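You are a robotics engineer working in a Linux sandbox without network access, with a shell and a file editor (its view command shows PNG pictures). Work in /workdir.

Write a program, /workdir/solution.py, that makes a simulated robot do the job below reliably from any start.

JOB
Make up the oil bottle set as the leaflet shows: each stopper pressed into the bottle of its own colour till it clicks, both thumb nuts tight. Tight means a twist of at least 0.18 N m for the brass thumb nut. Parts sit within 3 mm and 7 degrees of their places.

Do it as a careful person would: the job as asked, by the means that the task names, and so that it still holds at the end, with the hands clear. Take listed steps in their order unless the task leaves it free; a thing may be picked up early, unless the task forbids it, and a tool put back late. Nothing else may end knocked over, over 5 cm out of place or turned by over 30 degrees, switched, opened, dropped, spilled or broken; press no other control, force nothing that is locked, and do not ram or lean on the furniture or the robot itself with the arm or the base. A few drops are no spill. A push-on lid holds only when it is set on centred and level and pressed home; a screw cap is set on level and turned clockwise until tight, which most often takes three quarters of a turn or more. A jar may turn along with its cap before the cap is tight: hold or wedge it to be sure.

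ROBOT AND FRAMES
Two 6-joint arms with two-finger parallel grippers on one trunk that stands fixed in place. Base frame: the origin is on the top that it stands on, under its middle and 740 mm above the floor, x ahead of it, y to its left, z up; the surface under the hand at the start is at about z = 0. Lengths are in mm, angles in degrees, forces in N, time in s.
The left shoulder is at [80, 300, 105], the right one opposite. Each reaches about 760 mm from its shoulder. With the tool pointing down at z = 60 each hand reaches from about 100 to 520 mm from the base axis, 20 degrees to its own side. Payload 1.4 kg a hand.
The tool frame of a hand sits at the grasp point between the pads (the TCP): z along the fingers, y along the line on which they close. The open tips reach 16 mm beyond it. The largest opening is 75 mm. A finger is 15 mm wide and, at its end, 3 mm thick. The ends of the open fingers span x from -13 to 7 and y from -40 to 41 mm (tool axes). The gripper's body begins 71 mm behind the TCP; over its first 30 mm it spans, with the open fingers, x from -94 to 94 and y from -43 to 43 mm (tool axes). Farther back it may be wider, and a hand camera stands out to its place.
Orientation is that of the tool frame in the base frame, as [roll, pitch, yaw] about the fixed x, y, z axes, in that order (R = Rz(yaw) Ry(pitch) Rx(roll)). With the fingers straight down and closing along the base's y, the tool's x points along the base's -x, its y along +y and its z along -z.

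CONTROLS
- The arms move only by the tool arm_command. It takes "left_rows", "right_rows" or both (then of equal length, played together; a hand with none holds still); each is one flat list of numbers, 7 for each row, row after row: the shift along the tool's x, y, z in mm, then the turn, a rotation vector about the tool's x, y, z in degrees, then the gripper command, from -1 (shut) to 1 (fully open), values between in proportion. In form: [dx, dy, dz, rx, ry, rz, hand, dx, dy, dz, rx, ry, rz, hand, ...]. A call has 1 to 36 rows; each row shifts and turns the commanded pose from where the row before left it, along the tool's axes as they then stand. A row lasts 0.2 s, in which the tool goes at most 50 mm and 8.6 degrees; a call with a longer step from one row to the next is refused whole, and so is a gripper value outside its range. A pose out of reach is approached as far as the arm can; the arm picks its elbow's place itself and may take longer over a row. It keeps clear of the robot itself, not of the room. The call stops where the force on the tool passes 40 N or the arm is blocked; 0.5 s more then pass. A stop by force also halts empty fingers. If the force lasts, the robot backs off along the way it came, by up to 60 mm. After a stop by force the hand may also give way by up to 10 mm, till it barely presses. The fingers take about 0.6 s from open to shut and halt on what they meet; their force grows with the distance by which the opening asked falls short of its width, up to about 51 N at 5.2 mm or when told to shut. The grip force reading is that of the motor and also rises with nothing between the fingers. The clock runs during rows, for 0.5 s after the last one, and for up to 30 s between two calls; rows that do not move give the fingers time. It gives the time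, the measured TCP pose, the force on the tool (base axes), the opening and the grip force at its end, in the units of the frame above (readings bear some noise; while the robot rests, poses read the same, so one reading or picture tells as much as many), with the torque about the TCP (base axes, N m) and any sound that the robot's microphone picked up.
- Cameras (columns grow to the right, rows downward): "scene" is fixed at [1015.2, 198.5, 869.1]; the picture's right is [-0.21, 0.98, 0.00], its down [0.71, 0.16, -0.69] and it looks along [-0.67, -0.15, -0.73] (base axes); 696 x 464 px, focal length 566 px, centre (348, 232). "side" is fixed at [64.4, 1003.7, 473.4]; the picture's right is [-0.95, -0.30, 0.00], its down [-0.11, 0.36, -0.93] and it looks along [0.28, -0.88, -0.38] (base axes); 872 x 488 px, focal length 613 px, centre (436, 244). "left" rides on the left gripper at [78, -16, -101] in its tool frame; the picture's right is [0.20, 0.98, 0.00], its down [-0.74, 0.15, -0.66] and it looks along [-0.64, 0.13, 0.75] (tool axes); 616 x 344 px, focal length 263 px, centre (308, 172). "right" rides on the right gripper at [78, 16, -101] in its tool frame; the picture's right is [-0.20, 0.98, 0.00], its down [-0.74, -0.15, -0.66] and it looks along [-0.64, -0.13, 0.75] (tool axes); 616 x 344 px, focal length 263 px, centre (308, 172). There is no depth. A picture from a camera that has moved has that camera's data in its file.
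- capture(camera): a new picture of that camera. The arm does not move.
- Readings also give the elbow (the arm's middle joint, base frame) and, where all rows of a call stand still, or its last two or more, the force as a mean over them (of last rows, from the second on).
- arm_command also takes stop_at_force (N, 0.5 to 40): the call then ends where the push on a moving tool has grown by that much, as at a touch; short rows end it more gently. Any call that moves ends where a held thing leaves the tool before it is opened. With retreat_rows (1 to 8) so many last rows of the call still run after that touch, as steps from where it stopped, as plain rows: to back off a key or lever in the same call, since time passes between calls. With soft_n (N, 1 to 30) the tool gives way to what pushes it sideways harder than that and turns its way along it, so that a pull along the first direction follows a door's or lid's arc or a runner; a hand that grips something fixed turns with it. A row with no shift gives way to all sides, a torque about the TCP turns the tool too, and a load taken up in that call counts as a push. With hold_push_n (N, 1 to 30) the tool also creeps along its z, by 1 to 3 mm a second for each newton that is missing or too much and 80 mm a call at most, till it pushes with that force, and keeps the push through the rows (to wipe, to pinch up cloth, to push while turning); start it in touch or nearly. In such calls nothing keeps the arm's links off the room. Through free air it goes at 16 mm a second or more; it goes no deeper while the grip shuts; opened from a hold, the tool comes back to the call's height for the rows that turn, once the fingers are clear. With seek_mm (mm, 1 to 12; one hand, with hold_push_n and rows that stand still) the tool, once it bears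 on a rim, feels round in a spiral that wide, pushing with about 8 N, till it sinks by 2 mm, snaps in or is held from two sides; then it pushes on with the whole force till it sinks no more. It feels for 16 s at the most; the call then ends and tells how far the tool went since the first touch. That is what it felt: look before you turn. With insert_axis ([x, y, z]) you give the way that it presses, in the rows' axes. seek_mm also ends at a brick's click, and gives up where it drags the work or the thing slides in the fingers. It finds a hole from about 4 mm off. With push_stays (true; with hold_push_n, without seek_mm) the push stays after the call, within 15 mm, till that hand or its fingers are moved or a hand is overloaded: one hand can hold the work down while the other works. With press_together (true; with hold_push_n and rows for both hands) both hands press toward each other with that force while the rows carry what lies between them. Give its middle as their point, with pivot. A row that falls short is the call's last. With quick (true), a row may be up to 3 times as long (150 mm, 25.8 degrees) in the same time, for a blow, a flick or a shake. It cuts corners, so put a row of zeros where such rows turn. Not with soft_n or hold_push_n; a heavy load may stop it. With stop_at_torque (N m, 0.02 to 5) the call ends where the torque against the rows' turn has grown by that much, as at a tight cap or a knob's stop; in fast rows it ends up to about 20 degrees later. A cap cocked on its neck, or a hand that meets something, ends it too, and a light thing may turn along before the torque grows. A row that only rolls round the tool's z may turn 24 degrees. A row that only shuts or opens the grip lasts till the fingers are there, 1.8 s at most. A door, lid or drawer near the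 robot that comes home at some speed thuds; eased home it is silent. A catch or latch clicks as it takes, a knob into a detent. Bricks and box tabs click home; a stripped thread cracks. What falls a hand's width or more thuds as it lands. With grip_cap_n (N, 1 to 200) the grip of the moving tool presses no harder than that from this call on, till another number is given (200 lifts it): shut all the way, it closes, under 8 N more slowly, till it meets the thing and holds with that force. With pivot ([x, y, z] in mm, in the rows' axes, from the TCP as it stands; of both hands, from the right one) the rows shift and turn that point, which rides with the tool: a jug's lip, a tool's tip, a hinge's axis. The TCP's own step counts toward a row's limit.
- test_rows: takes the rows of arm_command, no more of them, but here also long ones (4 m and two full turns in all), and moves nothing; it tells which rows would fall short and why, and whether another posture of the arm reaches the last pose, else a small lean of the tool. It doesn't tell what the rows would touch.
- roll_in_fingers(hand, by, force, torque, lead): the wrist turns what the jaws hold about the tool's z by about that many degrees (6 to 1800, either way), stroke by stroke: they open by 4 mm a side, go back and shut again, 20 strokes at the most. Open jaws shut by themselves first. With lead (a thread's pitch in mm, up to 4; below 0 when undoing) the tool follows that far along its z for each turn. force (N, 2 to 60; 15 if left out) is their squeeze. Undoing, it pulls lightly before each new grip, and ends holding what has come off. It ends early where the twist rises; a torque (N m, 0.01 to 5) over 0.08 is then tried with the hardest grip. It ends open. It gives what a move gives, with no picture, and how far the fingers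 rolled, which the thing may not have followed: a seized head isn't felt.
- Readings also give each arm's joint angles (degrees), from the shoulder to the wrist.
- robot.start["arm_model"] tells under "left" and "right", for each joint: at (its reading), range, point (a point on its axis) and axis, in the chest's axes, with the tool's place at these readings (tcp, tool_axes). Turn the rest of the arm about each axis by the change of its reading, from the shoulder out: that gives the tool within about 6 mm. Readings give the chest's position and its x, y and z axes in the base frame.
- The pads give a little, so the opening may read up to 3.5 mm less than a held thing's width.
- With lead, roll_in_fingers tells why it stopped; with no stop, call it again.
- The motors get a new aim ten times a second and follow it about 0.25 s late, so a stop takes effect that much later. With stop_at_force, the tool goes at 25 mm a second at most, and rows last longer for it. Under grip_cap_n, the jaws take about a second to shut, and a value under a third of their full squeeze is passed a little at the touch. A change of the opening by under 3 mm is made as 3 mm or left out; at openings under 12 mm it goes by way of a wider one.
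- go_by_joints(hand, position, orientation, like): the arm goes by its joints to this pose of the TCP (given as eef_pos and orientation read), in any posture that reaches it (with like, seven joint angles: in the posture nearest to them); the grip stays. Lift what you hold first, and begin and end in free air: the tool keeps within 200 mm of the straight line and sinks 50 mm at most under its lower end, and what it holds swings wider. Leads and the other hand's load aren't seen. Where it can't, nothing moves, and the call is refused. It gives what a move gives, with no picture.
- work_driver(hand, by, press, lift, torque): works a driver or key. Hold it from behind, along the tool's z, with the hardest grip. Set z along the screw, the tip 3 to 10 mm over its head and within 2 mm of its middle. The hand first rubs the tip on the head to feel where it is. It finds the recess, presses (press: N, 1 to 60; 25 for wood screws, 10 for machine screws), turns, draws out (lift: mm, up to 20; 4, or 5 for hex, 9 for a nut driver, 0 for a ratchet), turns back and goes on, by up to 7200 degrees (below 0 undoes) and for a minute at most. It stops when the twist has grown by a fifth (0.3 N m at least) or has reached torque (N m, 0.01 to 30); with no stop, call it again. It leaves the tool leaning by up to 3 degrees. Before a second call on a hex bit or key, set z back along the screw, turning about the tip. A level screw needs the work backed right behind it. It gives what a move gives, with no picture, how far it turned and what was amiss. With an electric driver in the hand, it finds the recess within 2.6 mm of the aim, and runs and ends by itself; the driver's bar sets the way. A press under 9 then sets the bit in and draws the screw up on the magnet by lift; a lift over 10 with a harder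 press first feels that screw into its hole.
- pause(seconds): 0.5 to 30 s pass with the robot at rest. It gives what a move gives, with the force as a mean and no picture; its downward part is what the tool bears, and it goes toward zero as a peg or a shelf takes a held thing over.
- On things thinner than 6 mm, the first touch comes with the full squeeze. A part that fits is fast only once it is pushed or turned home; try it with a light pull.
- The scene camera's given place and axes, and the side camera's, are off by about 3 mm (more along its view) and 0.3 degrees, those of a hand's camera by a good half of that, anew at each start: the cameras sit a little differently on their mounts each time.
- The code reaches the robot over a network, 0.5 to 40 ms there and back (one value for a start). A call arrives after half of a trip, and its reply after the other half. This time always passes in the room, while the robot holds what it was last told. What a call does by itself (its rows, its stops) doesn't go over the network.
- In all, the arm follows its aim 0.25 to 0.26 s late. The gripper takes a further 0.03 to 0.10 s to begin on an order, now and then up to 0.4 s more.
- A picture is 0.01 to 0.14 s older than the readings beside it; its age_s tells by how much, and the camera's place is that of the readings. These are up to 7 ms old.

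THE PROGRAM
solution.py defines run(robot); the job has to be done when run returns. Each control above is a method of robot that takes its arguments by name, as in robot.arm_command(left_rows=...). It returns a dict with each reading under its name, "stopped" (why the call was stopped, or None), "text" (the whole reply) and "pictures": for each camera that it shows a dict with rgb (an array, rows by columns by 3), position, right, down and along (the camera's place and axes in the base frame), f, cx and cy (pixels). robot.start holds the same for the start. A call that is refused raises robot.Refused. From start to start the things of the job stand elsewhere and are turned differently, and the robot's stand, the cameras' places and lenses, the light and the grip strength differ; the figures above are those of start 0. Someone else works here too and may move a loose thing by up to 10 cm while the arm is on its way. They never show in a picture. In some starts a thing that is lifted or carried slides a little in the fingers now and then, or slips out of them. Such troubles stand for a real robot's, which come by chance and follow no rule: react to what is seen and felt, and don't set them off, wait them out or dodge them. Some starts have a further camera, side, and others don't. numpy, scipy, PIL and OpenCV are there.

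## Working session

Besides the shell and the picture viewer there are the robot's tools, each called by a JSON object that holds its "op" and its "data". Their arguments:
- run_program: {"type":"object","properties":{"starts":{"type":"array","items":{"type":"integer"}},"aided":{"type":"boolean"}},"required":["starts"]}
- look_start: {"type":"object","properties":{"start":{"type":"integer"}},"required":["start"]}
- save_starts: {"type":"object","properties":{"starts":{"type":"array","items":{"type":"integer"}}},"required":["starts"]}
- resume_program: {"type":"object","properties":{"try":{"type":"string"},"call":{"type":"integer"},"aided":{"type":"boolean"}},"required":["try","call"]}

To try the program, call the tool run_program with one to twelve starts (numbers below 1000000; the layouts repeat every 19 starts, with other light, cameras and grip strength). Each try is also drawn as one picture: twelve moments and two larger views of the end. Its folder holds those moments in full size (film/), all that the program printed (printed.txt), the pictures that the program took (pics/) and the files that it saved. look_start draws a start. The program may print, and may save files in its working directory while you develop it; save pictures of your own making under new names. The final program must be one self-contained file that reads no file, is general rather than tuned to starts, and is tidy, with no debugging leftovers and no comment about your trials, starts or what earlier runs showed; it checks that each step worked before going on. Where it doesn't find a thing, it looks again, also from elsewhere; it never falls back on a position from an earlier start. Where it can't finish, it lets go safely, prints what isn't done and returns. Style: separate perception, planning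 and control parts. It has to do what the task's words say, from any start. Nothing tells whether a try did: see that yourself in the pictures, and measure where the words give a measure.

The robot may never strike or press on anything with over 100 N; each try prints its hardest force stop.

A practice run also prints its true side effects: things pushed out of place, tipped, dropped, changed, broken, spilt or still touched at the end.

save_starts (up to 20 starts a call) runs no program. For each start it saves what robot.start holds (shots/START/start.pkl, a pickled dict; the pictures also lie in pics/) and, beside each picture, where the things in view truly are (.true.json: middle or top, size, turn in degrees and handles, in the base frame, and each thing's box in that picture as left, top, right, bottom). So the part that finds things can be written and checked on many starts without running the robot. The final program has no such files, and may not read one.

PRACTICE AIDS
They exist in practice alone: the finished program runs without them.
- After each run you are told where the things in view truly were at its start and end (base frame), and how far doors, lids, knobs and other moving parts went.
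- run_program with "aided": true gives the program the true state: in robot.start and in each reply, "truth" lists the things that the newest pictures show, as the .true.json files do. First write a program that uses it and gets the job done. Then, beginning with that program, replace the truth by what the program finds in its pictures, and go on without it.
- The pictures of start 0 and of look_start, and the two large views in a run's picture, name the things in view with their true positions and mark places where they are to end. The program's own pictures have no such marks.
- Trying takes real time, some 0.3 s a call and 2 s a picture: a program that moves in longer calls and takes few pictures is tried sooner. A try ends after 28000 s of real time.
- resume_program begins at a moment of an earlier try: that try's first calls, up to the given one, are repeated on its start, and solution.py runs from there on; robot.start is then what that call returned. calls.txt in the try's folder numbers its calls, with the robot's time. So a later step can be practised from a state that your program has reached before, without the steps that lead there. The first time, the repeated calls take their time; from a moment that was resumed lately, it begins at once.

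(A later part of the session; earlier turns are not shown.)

```bash
cd /workdir; cat src/a_head.py src/b_shapes.py
```

```text
"""Makes up the oil bottle set."""
import collections
import contextlib
import functools
import itertools
import re

import cv2
import numpy as np
from scipy.linalg import block_diag
from scipy.sparse.csgraph import dijkstra
from scipy.spatial import ConvexHull
from scipy.spatial.distance import cdist
from scipy.spatial.transform import Rotation

# ======================================================================
# Geometry
# ======================================================================
RAD = np.pi / 180
UP = np.array([0.0, 0.0, 1.0])


def unit(v):
    v = np.asarray(v, float)
    return v / np.maximum(np.linalg.norm(v, axis=-1, keepdims=True), 1e-12)


def dot(a, b):
    return (a * b).sum(-1)


def rot(vector):
    return Rotation.from_rotvec(np.array(vector, float)).as_matrix()


def rotvec(matrix):
    return Rotation.from_matrix(matrix).as_rotvec()


def frame(rotation=None, place=(0, 0, 0)):
    """A 4 x 4 pose (or a stack of them)."""
    rotation = np.eye(3) if rotation is None else rotation
    place = np.asarray(place, float)
    pose = np.zeros(np.broadcast_shapes(rotation.shape[:-2], place.shape[:-1]) + (4, 4))
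    pose[..., :3, :3] = rotation
    pose[..., :3, 3] = place
    pose[..., 3, 3] = 1
    return pose


def shift(x=0.0, y=0.0, z=0.0):
    return frame(None, (x, y, z))


def turn(axis, angle):
    """The pose of a turn about coordinate axis 0, 1 or 2."""
    pose = np.zeros(np.shape(angle) + (4, 4)) + np.eye(4)
    i, j = (axis + 1) % 3, (axis + 2) % 3
    pose[..., i, i] = pose[..., j, j] = np.cos(angle)
    pose[..., j, i], pose[..., i, j] = np.sin(angle), -np.sin(angle)
    return pose


def inverse(pose):
    back = np.swapaxes(pose[..., :3, :3], -1, -2)
    return frame(back, -(back @ pose[..., :3, 3:])[..., 0])


def carry(pose, points):
    """Points taken from a pose's own axes into those of its parent."""
    points = np.asarray(points, float)
    if points.ndim == 1:
        return pose[..., :3, :3] @ points + pose[..., :3, 3]
    return points @ np.swapaxes(pose[..., :3, :3], -1, -2) + pose[..., None, :3, 3]


def nudged(pose, step):
    """The pose after a step (turn, shift) given in its own axes."""
    return pose @ frame(rot(step[:3]), step[3:])


def step_between(first, second):
    """The step (turn, shift) in the first pose's axes that leads to the second."""
    change = inverse(first) @ second
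    return np.concatenate([rotvec(change[..., :3, :3]), change[..., :3, 3]], -1)


def yaw_of(pose):
    return np.arctan2(pose[1, 0], pose[0, 0])


def wrapped(angle, period=2 * np.pi):
    return (angle + period / 2) % period - period / 2


def adjoint(pose):
    """Takes a step in a pose's own axes into those of its parent."""
    rotation = pose[:3, :3]
    return np.block([[rotation, np.zeros((3, 3))],
                     [np.cross(pose[:3, 3], rotation.T).T, rotation]])


def spread(degrees, millimetres):
    """The covariance of a step with these standard deviations."""
    return np.diag(np.r_[np.ones(3) * degrees * RAD, np.ones(3) * millimetres] ** 2)


def moved(pose, by):
    """The pose shifted along its parent's axes."""
    return frame(None, by) @ pose
# ======================================================================
# Shapes of the parts
# ======================================================================
class Solid:
    """A convex piece of a shape."""

    def __init__(self, points):
        self.points = np.asarray(points, float)
        planes = ConvexHull(self.points).equations
        self.planes = planes[np.unique(planes.round(4), axis=0, return_index=True)[1]]
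        self.middle = (self.points.min(0) + self.points.max(0)) / 2
        self.radius = np.linalg.norm(self.points - self.middle, axis=1).max()

    def depth(self, points):
        """About the distance of points from the surface, below zero inside."""
        return (points @ self.planes[:, :3].T + self.planes[:, 3]).max(-1)

    def hides(self, points, eye, grow):
        """Which points the piece, grown by so many mm, hides from the eye."""
        sight = eye - points
        part = np.clip(dot(self.middle - points, sight) / dot(sight, sight), 0, 1)
        miss = points + part[:, None] * sight - self.middle
        hidden = dot(miss, miss) < (self.radius + abs(grow)) ** 2
        if hidden.any():
            start = points[hidden] @ self.planes[:, :3].T + self.planes[:, 3] - grow
            rate = sight[hidden] @ self.planes[:, :3].T
            cross = -start / np.where(np.abs(rate) < 1e-9, 1e-9, rate)
            enter = np.where(rate <= -1e-9, cross, 0).max(1)
            leave = np.where(rate > -1e-9, cross, 1).min(1)
            hidden[hidden] = np.maximum(enter, 0) < np.minimum(leave, 1)
        return hidden


def corners(low, high):
    return np.array(list(itertools.product(*zip(low, high))), float)


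def circle(count):
    angle = (np.arange(count) + 0.5) * 2 * np.pi / count
    return np.stack([np.cos(angle), np.sin(angle), 0 * angle], 1)


def section(count, square):
    """Outward directions round a circle or a rounded square, and the square's own points."""
    out = circle(count)
    if not square:
        return out, 0 * out
    corner, flat = out[:count // 4:2], np.linspace(0.8, -0.8, 7)[:, None]
    out = np.vstack([corner, 0 * flat + (0, 1, 0)])
    flat = np.vstack([np.sign(corner), flat * (1, 0, 0) + (0, 1, 0)])
    return [np.vstack(carry(turn(2, np.arange(4) * np.pi / 2), part)) for part in (out, flat)]


def mirrored(low, high, axes=(0, 1)):
    signs = itertools.product(*[(1, -1) if k in axes else (1,) for k in range(3)])
    return [(np.multiply(low, sign), np.multiply(high, sign)) for sign in signs]


class Shape:
    """Solids, sharp edges and smooth skins of a thing, in its own axes.

    An edge sample is a row of point, tangent, the normals of its two faces and
    its paint.  A skin is a grid of points with their normals."""

    def __init__(self):
        self.solids, self.skins = [], []
        self.edges = np.zeros((0, 13))

    def _edge(self, points, tangent, first, second, paint):
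        rows = np.broadcast_arrays(points, tangent, first, second)
        rows = np.hstack([*rows, np.full((len(points), 1), PAINTS.index(paint))])
        self.edges = np.vstack([self.edges, rows])

    def boxes(self, boxes, paint, spacing=3.0):
        """Adds boxes (low corner, high corner) as one piece, without seams."""
        solids = [Solid(corners(*box)) for box in boxes]
        self.solids += solids
        axes = np.eye(3)
        for box, along, sides in itertools.product(boxes, range(3), np.ndindex(2, 2)):
            low, high = np.sort(np.array(box, float), axis=0)
            count = max(1, int((high - low)[along] / spacing))
            points = np.zeros((count, 3))
            points[:, along] = low[along] + (np.arange(count) + 0.5) * (high - low)[along] / count
            normals = []
            for axis, side in zip(((along + 1) % 3, (along + 2) % 3), sides):
                points[:, axis] = (low, high)[side][axis]
                normals.append(axes[axis] * (2 * side - 1))
            filled = [np.min([s.depth(points + 0.2 * (a * normals[0] + b * normals[1]))
                              for s in solids], 0) < 0 for a, b in ((1, -1), (-1, 1), (1, 1))]
            self._edge(points[~np.any(filled, 0)], axes[along], *normals, paint)
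            for k in (0, 1):
                hollow = filled[k] & filled[2] & ~filled[1 - k]
                self._edge(points[hollow], axes[along], -normals[k], normals[1 - k], "crease")
        return self

    def rim(self, radius, z, first, second, paint, at=(0, 0, 0), square=0.0):
        """Adds a round edge between two faces with normals (outward, up)."""
        out, flat = section(4 * int(np.clip(radius * 0.8, 4, 14)), square)
        points = np.add(at, radius * out + square * flat + z * UP)
        faces = [out * a + UP * b for a, b in (first, second)]
        self._edge(points, np.cross(UP, out), *faces, paint)
        return self

    def turned(self, profile, paint, at=(0, 0, 0)):
        """Adds a turned body.  Its profile runs up the outside in rows of radius, height
        and, where the section is a rounded square, half the length of its flats."""
        rows = np.array([(*row, 0)[:3] for row in profile], float)
        run = np.diff(rows, axis=0)
        normal = unit(np.stack([run[:, 1], -run[:, 0] - run[:, 2]], 1))
        sharp = dot(normal[:-1], normal[1:]) < np.cos(48 * RAD)
        for k in np.flatnonzero(sharp):
            convex = normal[k, 0] * normal[k + 1, 1] > normal[k, 1] * normal[k + 1, 0]
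            self.rim(*rows[k + 1, :2], normal[k], normal[k + 1], paint if convex else "crease",
                     at, rows[k + 1, 2])
        out, flat = section(48, rows[:, 2].any())
        for piece in np.split(np.arange(len(run)), np.flatnonzero(sharp) + 1):
            levels = []
            for k in piece:
                count = max(2, int(np.hypot(*run[k, :2]) / 2.0))
                levels += [rows[k] + run[k] * (n + 0.5) / count for n in range(count)]
            radius, z, square = np.array(levels).T[:, :, None, None]
            if np.ptp(z) > 1 and radius.max() > 0 and run[piece, 1].sum() > 0:
                grid = np.add(at, radius * out + square * flat + z * UP)
                rise = np.gradient(grid, axis=0)
                self.skins.append((grid, unit(np.cross(np.cross(UP, out), rise)),
                                   PAINTS.index(paint)))
        return self

    def plug(self, profile, at=(0, 0, 0)):
        """Adds the convex solid round a turned profile."""
        out = circle(16)
        self.solids.append(Solid(np.vstack([
            np.add(at, row[0] * out + row[1] * UP + (*row, 0)[2] * np.sign(out))
            for row in profile])))
        return self

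    def tube(self, inner, outer, low, high):
        out = circle(12)
        for pair in zip(out, np.roll(out, 1, 0)):
            self.solids.append(Solid([r * o + z * UP for o in pair for r in (inner * 1.03, outer)
                                      for z in (low, high)]))
        return self

    def join(self, other, at):
        """Adds the solids and sharp edges of another shape."""
        self.solids += [Solid(solid.points + at) for solid in other.solids]
        self.edges = np.vstack([self.edges, other.edges + np.r_[at, np.zeros(10)]])
        return self

    def outline(self, eye):
        """The edges that face an eye: points, the normals of the planes through them and the
        eye (pointing off the thing), their paints, and whether each lies on the silhouette."""
        points, tangent, first, second = (self.edges[:, k:k + 3] for k in (0, 3, 6, 9))
        paint = self.edges[:, 12].astype(int)
        sight = unit(eye - points)
        facing = np.stack([dot(first, sight), dot(second, sight)])
        hollow = paint == CREASE
        seen = np.where(hollow, facing.min(0) > 0.15, facing.max(0) > 0.02)
        seen &= (facing.min(0) < 0.02) & (paint != FAINT) | (facing.min(0) > 0.12)
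        across = np.cross(tangent, sight)
        seen &= dot(across, across) > 0.04
        across = unit(across) * np.where(dot(across, first + second) < 0, -1, 1)[:, None]
        found = [(points[seen], across[seen], paint[seen], (facing.min(0) < 0.02)[seen])]
        for grid, normal, colour in self.skins:
            lean = dot(normal, eye - grid)
            for axis in (0, 1):
                here = np.nonzero(lean * np.roll(lean, -1, axis) < 0)
                if axis == 0:
                    here = tuple(index[here[0] < len(lean) - 1] for index in here)
                beside = list(here)
                beside[axis] = (here[axis] + 1) % lean.shape[axis]
                beside = tuple(beside)
                part = (lean[here] / (lean[here] - lean[beside]))[:, None]
                found.append((grid[here] + part * (grid[beside] - grid[here]),
                              unit(normal[here] + part * (normal[beside] - normal[here])),
                              np.full(len(part), colour), np.ones(len(part), bool)))
        return [np.concatenate(column) for column in zip(*found)]


CREASE, FAINT = 0, 1
PAINTS = ("crease", "faint", "oak", "beech", "brass", "pale", "dark",
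          "green", "blue", "black", "white")
STUDS = (-82, 82)
THREAD_PITCH, THREAD_LENGTH = 1.0, 6.2


def caddy_shape():
    boxes = [((-94, -68, 0), (94, 68, 9)),
             *mirrored((2.6, 57, 1), (68, 68, 45)), *mirrored((-9, 62.6, 1), (9, 68, 45), [1]),
             *mirrored((57, 3.4, 1), (68, 68, 45)), *mirrored((62.6, -9, 1), (68, 9, 45), [0]),
             *mirrored((73.4, -10.5, 1), (90.8, 10.5, 184.2), [0])]
    shape, stud = Shape().boxes(boxes, "oak"), [(2.9, 184.2), (2.9, 208), (2.1, 209.1), (0, 209.1)]
    for x in STUDS:
        shape.turned(stud, "brass", (x, 0, 0)).plug(stud[:3], (x, 0, 0))
    return shape


def bottle_shape(paint):
    body = [(7.5, 2.5, 17.3), (7.5, 81, 17.3), (7.6, 85.5, 16.6), (8.5, 89, 13), (12, 94.5, 1.5)]
    neck = [(11.8, 97), (11.8, 128), (8.5, 128), (8.5, 100)]
    return (Shape().turned([(0, 2.5, 17.3), *body, *neck], paint).plug(body)
            .tube(8.5, 11.8, 92, 128))


def ring_shape(inner, outer, low, high, paint):
    middle = (inner, (low + high) / 2)
    profile = [middle, (inner, low), (outer, low), (outer, high), (inner, high), middle]
    return Shape().turned(profile, paint).tube(inner, outer, low, high)


def nut_shape():
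    boss = [(0, 0), (6.6, 0), (6.6, 4)]
    return ring_shape(3.2, 12.7, 4, 16, "brass").turned(boss, "brass").plug(boss[1:])


def stopper_shape(paint):
    head, cork = [(13.1, 0), (13.1, 12.8), (8.5, 17.6)], [(5.9, -16), (7.9, -12.6), (7.9, 0)]
    return (Shape().turned([(7.9, 0), *head, (0, 18)], paint).turned([(0, -16), *cork], "oak")
            .rim(13.1, 12.8, (1, 0), (0.7, 0.7), "faint")
            .rim(8.4, 17.8, (0.7, 0.7), (0, 1), "faint")
            .rim(7.9, -0.1, (1, 0), (0, -1), "crease").plug(head).plug(cork))


def divider_shape(half, slot, band, paint):
    return Shape().boxes([((-61.5, -half, band[0]), (61.5, half, band[1])),
                          *mirrored((slot, -half, 0), (61.5, half, 56), [0])], paint)


def bar_shape(size, holes, radius, paint):
    shape = Shape().boxes([(np.multiply(size, (-0.5, -0.5, 0)), np.multiply(size, (0.5, 0.5, 1)))],
                          paint)
    for x in holes:
        shape.rim(radius, size[2], (0, 1), (-1, 0), paint, (x, 0, 0))
    return shape


def rest_shape():
    return Shape().boxes([((-66.7, -21.7, 0), (66.7, 21.7, 4)),
                          *mirrored((53.2, -21.7, 1), (66.7, 21.7, 23), [0])], "beech")


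def leaflet_shape():
    shape = Shape().boxes([((-211, 0, 0), (211, 2, 299))], "white", 8)
    return shape.join(Shape().boxes([((78, -0.5, 12), (175, 0, 83))], "oak", 5), (0, 0, 0))


class Kind:
    """A sort of thing.

    hull: boxes (low corner, high corner, radius of the upright edges) that hold it.
    rests: its poses on the table, but for their place and turn; the commonest first.
    usual: those of its rests that it takes without having been upset.
    turns: how many turns about its own z look alike.
    mark: a point of it and the paint that shows there."""

    def __init__(self, shape, hull, turns, mark, rests=(np.eye(4),), carries=(), most_lean=0,
                 weight=0.1):
        self.shape, self.turns, self.mark, self.rests = shape, turns, mark, rests
        self.usual = [rest for rest in rests if rest[2, :3] @ rests[0][2, :3] > 0.8]
        self.most_lean, self.weight = most_lean, weight
        low, high, self.rounding = (np.array(column, float) for column in zip(*hull))
        self.middles, self.halves = (low + high) / 2, np.abs(high - low) / 2
        self.bounds = corners((self.middles - self.halves).min(0),
                              (self.middles + self.halves).max(0))
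        self.middle, self.size = self.bounds.mean(0), np.linalg.norm(np.ptp(self.bounds, axis=0))
        self.carries, self.loaded = carries, Shape().join(shape, (0, 0, 0)) if carries else shape
        for name, at in carries:
            self.loaded.join(KINDS[name].shape, at)

    def period(self, rest):
        """After how many degrees about the upright it looks alike, resting so."""
        return 360 / self.turns if rest[2, 2] > 0.99 else 360

    def balls(self):
        """Balls (middle, radius) that roughly fill the hull."""
        balls = []
        for middle, half in zip(self.middles, self.halves):
            radius = max(half.min(), half.max() / 9)
            spans = [np.linspace(-h, h, int(h / radius + 1.7))
                     for h in np.maximum(half - radius, 0)]
            balls += [(*(middle + at), radius * 1.1) for at in itertools.product(*spans)]
        return np.array(balls)

    def distance(self, points):
        """How far points in its axes lie outside the hull."""
        out = np.abs(points[..., None, :] - self.middles) - self.halves
        flat = out[..., :2] + self.rounding[:, None]
        flat = (np.linalg.norm(np.maximum(flat, 0), axis=-1) + np.minimum(flat.max(-1), 0)
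                - self.rounding)
        high = out[..., 2]
        return (np.hypot(np.maximum(flat, 0), np.maximum(high, 0))
                + np.minimum(np.maximum(flat, high), 0)).min(-1)


def block(x, y, low, high, rounding=0, at=0):
    return (at - x, -y, low), (at + x, y, high), rounding


def disc(radius, low, high, at=0):
    return block(radius, radius, low, high, radius, at)


def lying(height, tilt=90):
    return shift(z=height) @ turn(1, tilt * RAD)


COLOURS = ("black", "green", "blue", "white")
KINDS = {}
KINDS["caddy"] = Kind(caddy_shape(), [
    block(94, 68, 0, 9), *[(*box, 0) for box in mirrored((57, -68, 0), (68, 68, 45), [0])
                           + mirrored((-68, 57, 0), (68, 68, 45), [1])],
    *[block(9, 10.5, 0, 184.2, 0, x) for x in STUDS], *[disc(3, 184, 209, x) for x in STUDS]],
    2, ((0, 0, 30), "oak"), most_lean=15, weight=3.8)
KINDS["pale divider"] = Kind(divider_shape(3, 2.6, (0, 28), "pale"), [block(61.5, 3, 0, 56)],
                             2, ((0, 0, 20), "pale"), [shift(z=3) @ turn(0, np.pi / 2)])
KINDS["dark divider"] = Kind(divider_shape(2, 3.6, (28, 56), "dark"), [block(61.5, 2, 0, 56)],
                             2, ((0, 0, 36), "dark"), [shift(z=2) @ turn(0, np.pi / 2)])
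KINDS["handle"] = Kind(bar_shape((192, 22, 12), STUDS, 4, "oak"), [block(96, 11, 0, 12)],
                       2, ((0, 0, 6), "oak"), weight=0.4)
KINDS["rack"] = Kind(bar_shape((150, 90, 20), (), 0, "beech"), [block(75, 45, 0, 20)],
                     1, ((0, 0, 20), "beech"),
                     carries=(("pale divider", (0, -24, 6)), ("dark divider", (0, 24, 6))))
KINDS["rest"] = Kind(rest_shape(), [block(67, 22, 0, 4), block(7, 22, 0, 23, 0, -60),
                                    block(7, 22, 0, 23, 0, 60)],
                     2, ((0, 0, 29), "oak"), carries=(("handle", (0, 0, 23)),))
KINDS["block"] = Kind(bar_shape((210, 40, 24), (-78, -26, 26, 78), 9.5, "beech"),
                      [block(105, 20, 0, 24)], 2, ((0, 0, 24), "beech"))
KINDS["leaflet"] = Kind(leaflet_shape(), [((-212, -2, -5), (212, 30, 300), 0)],
                        1, ((126, 0, 48), "oak"), [turn(0, -29.5 * RAD)])
KINDS["collar"] = Kind(ring_shape(13.8, 19.9, 0, 11, "oak"), [disc(20, 0, 11)], 24,
                       ((0, 0, 8), "oak"), [np.eye(4), lying(19.9)])
KINDS["nut"] = Kind(nut_shape(), [disc(13, 0, 16)], 24, ((0, 0, 12), "brass"),
                    [np.eye(4), lying(12.7)], weight=0.4)
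for _colour in COLOURS:
    KINDS[_colour + " bottle"] = Kind(
        bottle_shape(_colour),
        [block(25, 25, 0, 87, 7), block(19, 19, 80, 93, 10), disc(12, 90, 128)],
        4, ((0, 0, 50), _colour), [np.eye(4), lying(24.8)], most_lean=35, weight=2.3)
    KINDS[_colour + " stopper"] = Kind(
        stopper_shape(_colour), [disc(13.2, 0, 18), disc(8, -16, 0)], 24,
        ((0, 0, -8), "oak") if _colour in ("white", "black") else ((0, 0, 8), _colour),
        [lying(13.3, 93), lying(12.2, 69)])
```

```bash
cd /workdir; cat src/f_world.py
```

```text
# ======================================================================
# Perception: finding and following the things
# ======================================================================
TABLE_LOW, TABLE_HIGH = np.array([-80, -760]), np.array([640, 760])
GROUND = np.mgrid[-60:661:20, -680:681:20, 8:9].reshape(3, -1).T
PADS = (0, 0, 6)
MAST = chain_of_balls((0, 0, 20), (0, 0, 700), 22, 32) + np.outer(np.arange(22) < 3, (0, 0, 0, 24))


class Thing(Node):
    """A thing on the table.

    found, met: whether it is known where it is, and whether that was known at some time.
    sure, checks: whether it has been seen there from near, and how often that was tried.
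    freedom: the covariance of the way that it can be nudged.
    leeway: how many times that a seat or the fingers allow.
    fumbles: the arms that failed at it, each with the pose of its tool."""

    def __init__(self, belief, name):
        super().__init__(belief, None, np.eye(4), np.zeros((6, 6)))
        self.name, self.kind = name, KINDS[name]
        self.found = self.met = self.sure = self.fell = False
        self.credit = self.checks = self.leeway = self.bumps = 0
        self.freedom, self.fumbles = np.zeros((6, 6)), []

    def middle(self):
        return carry(self.where(), self.kind.middle)

    def carriers(self):
        """The things that it rests on or in, from the lowest up."""
        return self.parent.carriers() + [self.parent] if isinstance(self.parent, Thing) else []

    def points(self):
        """Some points all over it, in the room."""
        return carry(self.where(), (3 * self.kind.bounds + self.kind.middle) / 4)

    def telling(self, covariance):
        """A covariance without the spin that doesn't show on a round thing."""
        shows = np.array([1, 1, self.kind.turns < 24, 1, 1, 1])
        return covariance * np.outer(shows, shows)

    def theories(self, nudges):
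        """What may have become of it: by how many mm it was nudged, how it turned in its own axes
        (or None), and the covariance of that turn."""
        theories = [(nudge, None, 0) for nudge in nudges]
        if self.kind.turns == 4 and self.where()[2, 2] > 0.7 and not self.carriers() and nudges[-1]:
            theories += [(nudges[-1] / 2, turn(2, angle * RAD), spread((0, 0, 7), 0))
                         for angle in (15, -15, 30, -30, 45)]
        if self.kind.turns == 24 and isinstance(self.parent, Arm) and nudges[-1] > 2:
            pads = inverse(self.pose) @ shift(*PADS)
            theories += [(0.7, pads @ turn(1, angle * RAD) @ inverse(pads),
                          about(PADS, spread((0, 5, 0), (0.7, 0, 0.7)), self.pose))
                         for angle in (12, -12, 24, -24)]
        return theories

    def put(self, parent, pose, covariance, freedom, leeway=10):
        self.belief.reset(self, parent, pose, self.telling(covariance))
        self.found = self.met = self.sure = True
        self.credit, self.freedom, self.leeway, self.bumps = 1.0, self.telling(freedom), leeway, 0


def is_loose(thing):
    """Whether a thing is one of the parts that may stand anywhere on the table."""
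    return thing.name.split()[-1] in ("bottle", "collar", "nut", "stopper")


def level_spread(pose, degrees, millimetres):
    """A covariance in a pose's axes, from standard deviations along those of the room."""
    back = adjoint(frame(pose[:3, :3].T))
    return back @ spread(np.array(degrees), np.array(millimetres)) @ back.T


def sliding(pose, degrees=1.0, millimetres=1.0):
    return level_spread(pose, (0, 0, degrees), (millimetres, millimetres, 0))


def about(point, covariance, pose):
    """A covariance of steps about a point in the tool's axes, in the axes of a held thing."""
    change = adjoint(inverse(pose) @ shift(*point))
    return change @ covariance @ change.T


def on_ground(kind, places, near=None):
    """Which places lie where a kind of thing may stand, or else near a place (x, y, radius)."""
    if near:
        return np.linalg.norm(places[..., :2] - near[:2], axis=-1) < near[2]
    far = TABLE_HIGH + (230 if kind is KINDS["leaflet"] else 0, 0)
    return ((places[..., :2] > TABLE_LOW) & (places[..., :2] < far)).all(-1)


def is_off_robot(places):
    """Which places on the table lie clear of the mast and of the arms' feet."""
    x, y = places[..., 0], places[..., 1]
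    return (np.hypot(x, y) > 60) & ((np.abs(x - 60) > 50) | (np.abs(np.abs(y) - 300) > 100))


class World:
    """The robot's picture of its table."""

    def __init__(self, robot):
        self.robot, self.belief = robot, Belief()
        self.arms = {name: Arm(self.belief, name, robot.start) for name in SIDES}
        self.cameras = {name: Camera(self.belief, data, self.arms.get(name))
                        for name, data in robot.start["pictures"].items()}
        names = ["caddy", "rack", "rest", "block", "leaflet", "pale divider", "dark divider",
                 "handle", *[colour + " bottle" for colour in COLOURS], *["collar"] * 4,
                 *["nut"] * 2, *[colour + " stopper" for colour in COLOURS]]
        self.things = [Thing(self.belief, name) for name in names]
        self.pictures_taken, self.pictures, self.blanks = 0, [], []
        self.coverage = np.zeros(len(GROUND))

    def __getitem__(self, name):
        return self.named(name)[0]

    def named(self, name):
        return [thing for thing in self.things if thing.name == name]

    def known(self):
        return [thing for thing in self.things
                if thing.found and all(carrier.found for carrier in thing.carriers())]

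    def riders(self, thing):
        return [other for other in self.things if other.found and thing in other.carriers()]

    def partner(self, arm):
        return next(other for other in self.arms.values() if other is not arm)

    def read(self, readings):
        for arm in self.arms.values():
            arm.read(readings)

    def fence(self):
        """The corners of the ground that the arms stay over: a little more than the things surely
        take up, as a wall may stand beside them."""
        things = [thing for thing in self.known() if thing.name != "leaflet"]
        places = [(580, -300), (0, 0)] + [thing.middle()[:2] for thing in things if thing.sure]
        low, high = np.min(places, 0), np.max(places, 0)
        centre = (low[1] + max([0] + [thing.middle()[1] for thing in things])) / 2
        return (-220, min(low[1] - 130, centre - 590)), (high[0] + 70, max(high[1], 600) + 150)

    def robot_balls(self, arm, joints=None):
        middles, radii = arm_balls(arm.side, arm.bent(arm.joints if joints is None else joints),
                                   hand_balls(arm.side, round(arm.opening)))
        return np.c_[middles, radii]

    def photograph(self, name):
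        camera = self.cameras[name]
        picture = camera.develop(self.robot.capture(camera=name)["pictures"][name])
        balls = np.vstack([MAST] + [
            self.robot_balls(arm)[:LINK_COUNT - 4 if arm is camera.parent else None]
            for arm in self.arms.values()])
        picture.balls = np.c_[carry(inverse(camera.where()), balls[:, :3]), 0.85 * balls[:, 3]]
        self.pictures_taken += 1
        return picture

    def faces(self, name, thing, reach=np.inf):
        """Whether a thing lies within a camera's picture, and no farther off than so much."""
        camera = self.cameras[name]
        points = carry(inverse(camera.where()), thing.points())
        return Lens(camera.data, []).shows(points).any() and np.linalg.norm(points.mean(0)) < reach

    def scenery(self, picture, but=()):
        """The kinds of the known things and their poses in a picture's axes."""
        back = inverse(picture.camera.where())
        return [(thing.kind, back @ thing.where()) for thing in self.known() if thing not in but]

    def register(self, picture):
        """Brings a poorly known camera pose near the truth by all known things at once."""
        pose, covariance = self.belief.expect(None, picture.camera)
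        if np.trace(covariance[:3, :3]) < (0.9 * RAD) ** 2:
            return
        seen = self.scenery(picture)
        whole = Contour(picture, KINDS["nut"].shape, shift(z=-100))
        for kind, place in seen:
            others = [other for other in seen if other[1] is not place]
            whole.absorb(Contour(picture, kind.shape, place, others, int(kind.size / 2)), place)
        if len(whole) > 80:
            found, score = search(whole, np.eye(4), covariance, 3000)
            fit = Fit(whole, found, np.eye(4), covariance, (5, 4, 3))
            if score > 0.35:
                step = step_between(fit.pose, np.eye(4))
                rough = fit.information / 30
                self.belief.observe(None, picture.camera, nudged(pose, step), rough)

    def contour(self, picture, thing, pose):
        """What a picture should show of a thing at a pose in the camera's axes."""
        riders, change = self.riders(thing), pose @ inverse(thing.where())
        others = [(rider.kind, change @ rider.where()) for rider in riders]
        return Contour(picture, thing.kind.shape, pose,
                       others + self.scenery(picture, [thing, *riders]))

    def view_of(self, picture, thing):
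        """A thing's contour where it is expected, or None if the picture shows too little of it."""
        contour = self.contour(picture, thing, self.belief.between(picture.camera, thing)[0])
        if len(contour) < 20:
            return None
        close = np.linalg.norm(carry(contour.pose, contour.points), axis=1).min() < 170
        return contour if contour.share > 0.12 or close and thing.name == "caddy" else None

    def measure(self, contour, thing, nudge):
        """Fits a thing to a picture and takes that in.  Gives the fit, or None if it is poor."""
        picture = contour.picture
        pose, covariance = self.belief.expect(picture.camera, thing)
        if not contour.suits(pose):
            contour = self.contour(picture, thing, pose)
        if len(contour) >= 20:
            start = search(contour, pose, covariance, 1200 + int(60 * nudge))[0]
            if not contour.suits(start):
                contour = self.contour(picture, thing, start)
        if len(contour) < 20:
            return None
        fit = Fit(contour, start, pose, covariance)
        needs_paint = nudge or not isinstance(thing.parent, Arm)
        if fit.merit() < 0.5 or fit.length < 9 + nudge or needs_paint and fit.painted() < 0.15:
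            return None
        thing.sure |= picture.can_verify(thing) and contour.share > 0.3
        held = thing.parent is not None and thing.parent is picture.camera.parent
        self.belief.observe(picture.camera, thing, *fit.measurement(0.02 * held))
        return fit

    def follow(self, pictures, thing, nudges=(0, 3)):
        """Fits a known thing to pictures of one moment, if need be allowing that it was nudged by
        some mm.  For each picture it gives the fit, False where the thing doesn't show as it
        should, or None without a good view."""
        views = [view for view in (self.view_of(picture, thing) for picture in pictures) if view]
        verdicts = dict.fromkeys(pictures)
        if isinstance(thing.parent, Arm):
            views.sort(key=lambda view: (view.picture.is_far_from(thing),
                                         view.picture.camera.parent is thing.parent))
        if not views:
            return verdicts
        share = max(view.share for view in views)
        weights = np.sqrt([view.length() for view in views])
        weights /= weights.sum()
        leeway = np.inf if thing.parent is None else thing.leeway
        if thing.parent and all(view.picture.is_far_from(thing) for view in views):
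            leeway = 0
        nudges = sorted({min(nudge, leeway, np.inf if share > 0.12 else 2) for nudge in nudges})
        inertia = 0.12 * weights.max() ** 2 * bool(thing.parent or share < 0.3)
        faith = 0.3 if thing.bumps > 1 else 1
        best = before = self.belief.snapshot()
        merit, found = 0.5, [None] * len(views)
        for nudge, change, looseness in thing.theories(nudges):
            cost = faith * (0.06 * np.log1p(nudge) + 0.05 * (change is not None)
                            + inertia * bool(nudge))
            if merit + cost > 0.9 or merit > 0.9 - faith * (0.12 + inertia):
                continue
            if change is not None:
                self.belief.recast(thing, change)
            self.belief.loosen(thing, thing.freedom * (nudge ** 2 + 0.003) + looseness)
            fits = [self.measure(view, thing, nudge) for view in views]
            worth = weights @ [fit.merit() if fit else 0.35 for fit in fits] - cost
            if any(fits) and (worth > merit or not cost):
                best, merit, found = self.belief.snapshot(), max(worth, merit), fits
            self.belief.restore(before)
        self.belief.restore(best)
        for view, fit in zip(views, found):
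            verdicts[view.picture] = fit or (False if view.share > 0.45 else None)
        return verdicts

    def steady(self, picture, but, count):
        """Steadies a camera's pose by some large things that stand in its picture."""
        self.register(picture)
        back, sizes = inverse(picture.camera.where()), {}
        for thing in self.known():
            points = carry(back @ thing.where(), (thing.kind.bounds + thing.kind.middle) / 2)
            if thing not in but and thing.parent is None and thing.name != "leaflet":
                sizes[thing] = (picture.shows(points).mean() * thing.kind.size
                                / np.linalg.norm(points[0]))
        marks = [thing for thing in sorted(sizes, key=sizes.get, reverse=True)
                 if sizes[thing] > 0.1]
        fits = [self.follow([picture], thing, (0,))[picture] for thing in marks[:count]]
        if False in fits and not any(fits):
            self.reorient(picture, marks[:3], 2)

    def reorient(self, picture, things, needed):
        """Fits things that don't show as they should, allowing that a hand's camera lies farther
        off than was thought.  Gives the first one's fit, or False if too few of them fit well."""
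        arm, before = picture.camera.parent, self.belief.snapshot()
        if arm and len(things) >= needed:
            self.belief.loosen(arm, 0.15 * arm.prior)
            self.register(picture)
            fits = [self.follow([picture], thing, (0,))[picture] for thing in things]
            say("reorient", arm.name, [(thing.name, fit and round(fit.matched, 2)) for thing, fit in zip(things, fits)])
            if sum(bool(fit) and fit.matched > 0.72 for fit in fits) >= needed:
                return fits[0]
            self.belief.restore(before)
        return False

    def look(self, names, *focus, extras=2, nudges=(0, 3)):
        """Takes pictures with these cameras and follows some things in them.  Gives for each thing
        its best fit, False if it is missing, or None if no camera has a good view of it."""
< truncated 32 characters >= [self.photograph(name) for name in names], {}
        for picture in self.pictures:
            self.steady(picture, focus, extras)
        for thing in focus:
            base = verdicts.get((thing.carriers() or [None])[0], dict.fromkeys(self.pictures, True))
            verdicts[thing] = self.follow(
                [picture for picture, fit in base.items()
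                 if fit or fit is None and not picture.is_far_from(thing)], thing, nudges)
            for picture, fit in verdicts[thing].items():
                if fit is False and thing.parent is None and any(verdicts[thing].values()):
                    verdicts[thing][picture] = self.reorient(picture, [thing], 1)
        self.verdicts = verdicts
        return [max(fits.values(), key=lambda fit: fit.matched if fit else -(fit is None),
                    default=None) for fits in verdicts.values()]

    def guesses(self, picture, kind, shape, rest, near):
        """Poses, in the room, at which a kind of thing roughly matches a picture; best first."""
        camera, (mark, paint) = picture.camera.where(), kind.mark
        blur = 2 if kind.size < 100 else 4
        painted = picture.blurred(paint, blur)[::blur + 1, ::blur + 1].T > 0.2
        pixels = np.argwhere(painted) * (blur + 1)
        rays = picture.rays(pixels) @ camera[:3, :3].T
        mark = carry(rest, mark)
        places = camera[:3, 3] + rays * (mark[2] - camera[2, 3]) / np.minimum(rays[:, 2:], -1e-3)
        keep = on_ground(kind, places, near)
        back, others = inverse(camera), self.scenery(picture)
        keep[keep] = picture.shows(carry(back, places[keep]))
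        keep[keep] = unhidden(carry(back, places[keep]), others)
        places, tiles = places[keep], pixels[keep] // (24 * blur) @ (1, 100)
        yaws = np.arange(0, kind.period(rest), 30 if blur == 2 else 12) * RAD
        if kind is KINDS["leaflet"]:
            yaws = np.arange(-126, -50, 6) * RAD
        found = []
        for tile in np.unique(tiles):
            best = (0.15, None)
            for yaw in yaws:
                poses = moved(turn(2, yaw) @ moved(rest, -mark), places[tiles == tile])
                contour = Contour(picture, shape, back @ poses[len(poses) // 2], most=50)
                if contour.share > 0.3:
                    scores = contour.scores(back @ poses, blur) * contour.share ** 0.3
                    best = max(best, (scores.max(), poses[scores.argmax()]),
                               key=lambda item: item[0])
            if best[1] is not None:
                found.append(best)
        return [pose for _, pose in sorted(found, key=lambda item: -item[0])]

    def find(self, picture, name, near=None):
        """Looks over a picture, or near a place (x, y, radius), for missing things of a name."""
        missing, kind = [thing for thing in self.named(name) if not thing.found], KINDS[name]
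        if not missing:
            return
        camera, doubt = self.belief.expect(None, picture.camera)
        riders = [(rider.kind, inverse(missing[0].where()) @ rider.where())
                  for rider in self.riders(missing[0])]
        shape, fits = kind.shape, []
        if not missing[0].met or len(riders) == len(kind.carries):
            shape, riders = kind.loaded, []
        upset = any(thing.fell or thing.met and not near for thing in missing)
        for rest, odds in zip(kind.rests if upset else kind.usual, (1, 0.85)):
            for guess in self.guesses(picture, kind, shape, rest, near)[:len(missing) + 3]:
                pose = inverse(camera) @ guess
                back = adjoint(inverse(pose))
                wide = sliding(guess, 10 if kind.size < 100 else 5, 6) + back @ doubt @ back.T
                start = search(Contour(picture, shape, pose), pose, wide)[0]
                others = self.scenery(picture) + [(rider, start @ place) for rider, place in riders]
                contour = Contour(picture, shape, start, others)
                if len(contour) > 20 and contour.share > (0.2 if riders else 0.35):
                    fit = Fit(contour, start, pose, wide)
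                    score = contour.scores(fit.pose[None], 1)[0]
                    if (fit.matched > 0.6 and fit.painted() > 0.35 and score > 0.5
                            and fit.length > 10):
                        fits.append((odds * score * fit.matched * contour.share ** 0.3, guess, fit))
        for _, guess, fit in sorted(fits, key=lambda item: -item[0]):
            place = camera @ fit.pose
            refuted = fit.pose[2, 3] > 470 and any(
                blank == name and np.linalg.norm(place[:2, 3] - at[:2]) < 18
                for blank, at in self.blanks)
            if (missing and not refuted and self.is_vacant(kind, place)
                    and (near or on_ground(kind, place[:3, 3]))):
                missing.sort(key=lambda thing: np.linalg.norm(thing.middle() - place[:3, 3]))
                self.admit(missing.pop(0), guess, picture, fit)

    def is_vacant(self, kind, pose):
        points = carry(pose, np.vstack([kind.middles, (kind.bounds + kind.middle) / 2]))
        points = np.vstack([points, (*carry(pose, kind.middle)[:2], 4)])
        return (is_off_robot(pose[:3, 3])
                and all(thing.kind.distance(carry(inverse(thing.where()), points)).min() > -1
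                        for thing in self.known()))

    def admit(self, thing, guess, picture, fit):
        """Takes a thing that was found, and what it carries, into the filter."""
        tipped, before, met = guess[2, 2] < 0.99, thing.where(), thing.met
        doubt = level_spread(guess, 0.5 if tipped else 0.05, 0.3 if tipped else 0.05)
        thing.put(None, guess, sliding(guess, 30, 50) + doubt, sliding(guess, 50 / thing.kind.size))
        self.belief.observe(picture.camera, thing, *fit.measurement())
        thing.sure, thing.checks = picture.can_verify(thing), 0
        if met and thing.kind.turns == 2 and dot(before[:3, 0], thing.pose[:3, 0]) < 0:
            self.belief.recast(thing, turn(2, np.pi))
        for name, at in () if met else thing.kind.carries:
            self[name].put(thing, shift(*at), spread((1.5, 0.1, 0.4), (0.8, 0.6, 0.2)),
                           spread((1, 0.1, 0.3), (1, 0.5, 0.1)))

    def lose(self, thing):
        """Notes that a thing isn't where it was taken to be; it stays an obstacle on the table."""
        thing.found, thing.fell = False, thing.fell or thing.parent is not None
        self.belief.hand_over(thing, None)
        if thing.fell:
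            thing.pose = moved(thing.pose, -UP * carry(thing.pose, thing.kind.bounds)[:, 2].min())
        self.coverage *= ramp(np.linalg.norm(GROUND - thing.middle(), axis=1), 120, 400)

    def refute(self, thing):
        """Gives up a thing whose place is bare; pictures from afar won't put it there again."""
        self.blanks.append((thing.name, thing.where()[:3, 3]))
        self.lose(thing)
        thing.met = thing.sure or not is_loose(thing)

    def note_grasp(self, arm, thing, hold):
        """Notes that the fingers centre a thing and turn it square to them as they shut."""
        before, thing.fell = self.belief.between(arm, thing)[0], False
        spins = thing.kind.turns > 2 and abs(hold[2, 1]) < 0.5
        if spins:
            hold = turn(2, yaw_of(inverse(before) @ inverse(hold))) @ hold
        step = step_between(np.eye(4), before @ hold) * (0, 1, 0, 1, 0, 1)
        pose = nudged(np.eye(4), step) @ inverse(hold)
        doubt = about(PADS, spread((0.8, 2, 0.8), (1.2, 0.5, 1.2)), pose)
        freedom = spread((0.2, 1, 0.2), (0.25, 0.1, 0.25))
        for way in arm.where()[2, :3], pose[:3, 2]:
            freedom[3:, 3:] += 0.3 * np.outer(*[way * (1, 0, 1)] * 2)
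        thing.put(arm, pose, doubt + spread((0, 0, 3 * spins), 0), about(PADS, freedom, pose))

    def note_touch(self, arm):
        """Allows for what gives way when an arm bears down on something."""
        arm.strain(1.5)

    def note_bump(self, thing, seat):
        """Allows for what may shift when a held thing bears on the rim of a seat."""
        thing.bumps += 1
        self.belief.loosen(thing, thing.freedom * 0.5)
        self.belief.loosen(seat.support, seat.support.freedom * 0.1)

    def note_inside(self, thing, seat):
        """Notes that a held thing is within its play of a seat, sideways."""
        pose = self.belief.between(seat.support, thing)[0]
        pose[:2, 3], thing.bumps = seat.pose[:2, 3], 0
        self.belief.observe(seat.support, thing, pose,
                            level_spread(pose, 0, (1, 1, 0)) / (0.3 + 0.7 * seat.play) ** 2)

    def note_release(self, thing, seat, spin):
        """Notes that a thing lies in a seat, turned so about its own z."""
        pose = seat.pose @ spin
        loose = sliding(pose, 60 * seat.play / thing.kind.size, seat.play)
        tipping = level_spread(pose, (0.3, 0.3, 0), (0.3, 0.3, 0.6))
        if seat.support is None:
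            self.belief.hand_over(thing, None)
            change = step_between(pose, thing.pose)
            turned = np.arctan2(dot(change[:3], pose[2, :3]), 1)
            pose = frame(turn(2, turned)[:3, :3] @ pose[:3, :3], (*thing.pose[:2, 3], pose[2, 3]))
            thing.put(None, pose, loose + tipping * 0.1, sliding(pose, 50 / thing.kind.size))
        elif seat.support.name == "rack":
            thing.put(seat.support, pose, spread(2, 2), spread(0.7, 0.7))
        else:
            thing.put(seat.support, pose, loose + tipping * 0.2, loose, 1)

    def note_turn(self, nut, seat, angle):
        """Notes that a nut was turned down its thread."""
        left = nut.pose[2, 3] - seat.pose[2, 3] + THREAD_LENGTH
        nut.pose = nut.pose @ shift(z=-np.clip(left, 0, THREAD_PITCH * angle / (2 * np.pi)))
        self.belief.loosen(nut, spread(0, (0, 0, 0.3)))

    def judge(self, picture, thing, fit):
        """Keeps count of how often a thing was seen and missed, and gives it up if need be.
        A miss counts for less where the thing would cover few pixels."""
        if fit:
            thing.credit = min(thing.credit + 1, 3)
        elif fit is False and picture.can_verify(thing) and not thing.sure:
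            self.refute(thing)
        elif fit is False:
            thing.credit -= 1.2 * ramp(thing.kind.size / picture.grain(thing), 12, 30)
            if thing.credit < 0:
                self.lose(thing)

    def recheck(self, name, thing, extras=2):
        """Looks at a thing on the table from near, and afresh round it if it doesn't show as it
        should.  Tells whether it is found; None without a good view."""
        fit = self.look([name], thing, extras=extras, nudges=(0, 3, 10))[0]
        if fit is None or fit and fit.matched > 0.75 and not thing.fell:
            return fit and True
        thing.found = False
        self.find(self.pictures[0], thing.name, (*thing.middle()[:2], 25 if fit else 140))
        if not thing.found and not fit:
            self.refute(thing)
        thing.found |= bool(fit)
        return thing.found

    def find_in_seat(self, picture, seat):
        """Tries whether a missing thing lies in the seat to which it was last brought."""
        thing, before = seat.holder, self.belief.snapshot()
        self.note_release(thing, seat, seat.spin)
        self.note_turn(thing, seat, 2 * np.pi * seat.turned)
        self.belief.loosen(thing, spread(0, (0, 0, 2.5)))
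        fit = not picture.is_far_from(thing) and self.follow([picture], thing, (0, 1))[picture]
        say("in seat?", thing.name, fit and (round(fit.matched, 2), round(fit.painted(), 2)))
        if not (fit and fit.matched > 0.7 and fit.painted() > 0.35):
            self.belief.restore(before)

    def inspect(self, name, seats=()):
        """Takes a picture, checks all known things in it and looks for the missing ones, in the
        seats and on the table.  A thing that is hidden under its load is judged by that."""
        self.look([name], extras=3)
        picture, fits = self.pictures[0], {}
        for thing in self.known():
            base = (thing.carriers() + [thing])[0]
            vouches = base is thing or base.found and not base.sure and fits.get(base) is None
            if vouches or fits.get(base):
                nudges = (0, 3, 12, 45) if thing.kind.size > 150 else (0, 3)
                fits[thing] = self.follow([picture], thing, nudges)[picture]
                if vouches and base.parent is None:
                    self.judge(picture, base, fits[thing])
        for seat in seats:
            if seat.is_in_doubt() and fits.get(self["caddy"]) and seat.support in self.known():
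                self.find_in_seat(picture, seat)
        for thing in {thing.name: thing for thing in self.things}.values():
            if thing.met or thing.name not in ("pale divider", "dark divider", "handle"):
                self.find(picture, thing.name)
        seen = carry(inverse(picture.camera.where()), GROUND)
        sharpness = np.minimum(picture.focal / np.linalg.norm(seen, axis=1), 1) ** 2
        self.coverage += sharpness * (picture.shows(seen) & unhidden(seen, self.scenery(picture)))
        return picture

    def unseen_place(self):
        """The middle of the part of the table where missing things most likely lie."""
        likely = np.exp(-((np.abs(GROUND[:, :2] - (340, 0)) / (330, 600)) ** 4).sum(1))
        for thing in self.things:
            if thing.met and not thing.found:
                away = np.linalg.norm((GROUND - thing.middle())[:, :2], axis=1)
                likely += 8 * np.exp(-(away / 90) ** 2)
        for thing in self.known():
            likely *= thing.kind.distance(carry(inverse(thing.where()), GROUND)) > 4
        likely *= np.exp(-4 * self.coverage) * is_off_robot(GROUND)
        nearness = np.exp(-(cdist(GROUND, GROUND) / 90) ** 2)
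        weights = likely * nearness[(nearness @ likely).argmax()]
        return GROUND[np.argsort(-weights)[:14]]

    def label_votes(self, picture):
        """Above zero if the picture shows the caddy's label along its -y, below zero along +y."""
        caddy, votes = self["caddy"], 0.0
        pose = self.belief.between(picture.camera, caddy)[0]
        others = self.scenery(picture, [caddy])
        for side in (-1, 1):
            redness = []
            for xs in ((-15, -9, -3, 3, 9, 15), (-46, -40, -34, 34, 40, 46)):
                points = carry(pose, [(x, 68.5 * side, z) for x in xs for z in (23, 26, 29)])
                facing = dot(unit(points), pose[:3, 1] * side) < -0.2
                points = points[facing & picture.shows(points) & unhidden(points, others)]
                if len(points) > 5:
                    tones = sample(picture.tones(), picture.project(points)[None])[0]
                    redness.append(np.median(tones[:, 1] + 0.5 * tones[:, 2]))
            if len(redness) == 2:
                votes -= side * np.clip((redness[0] - redness[1] - 0.2) / 0.15, -1, 1)
        return votes
```

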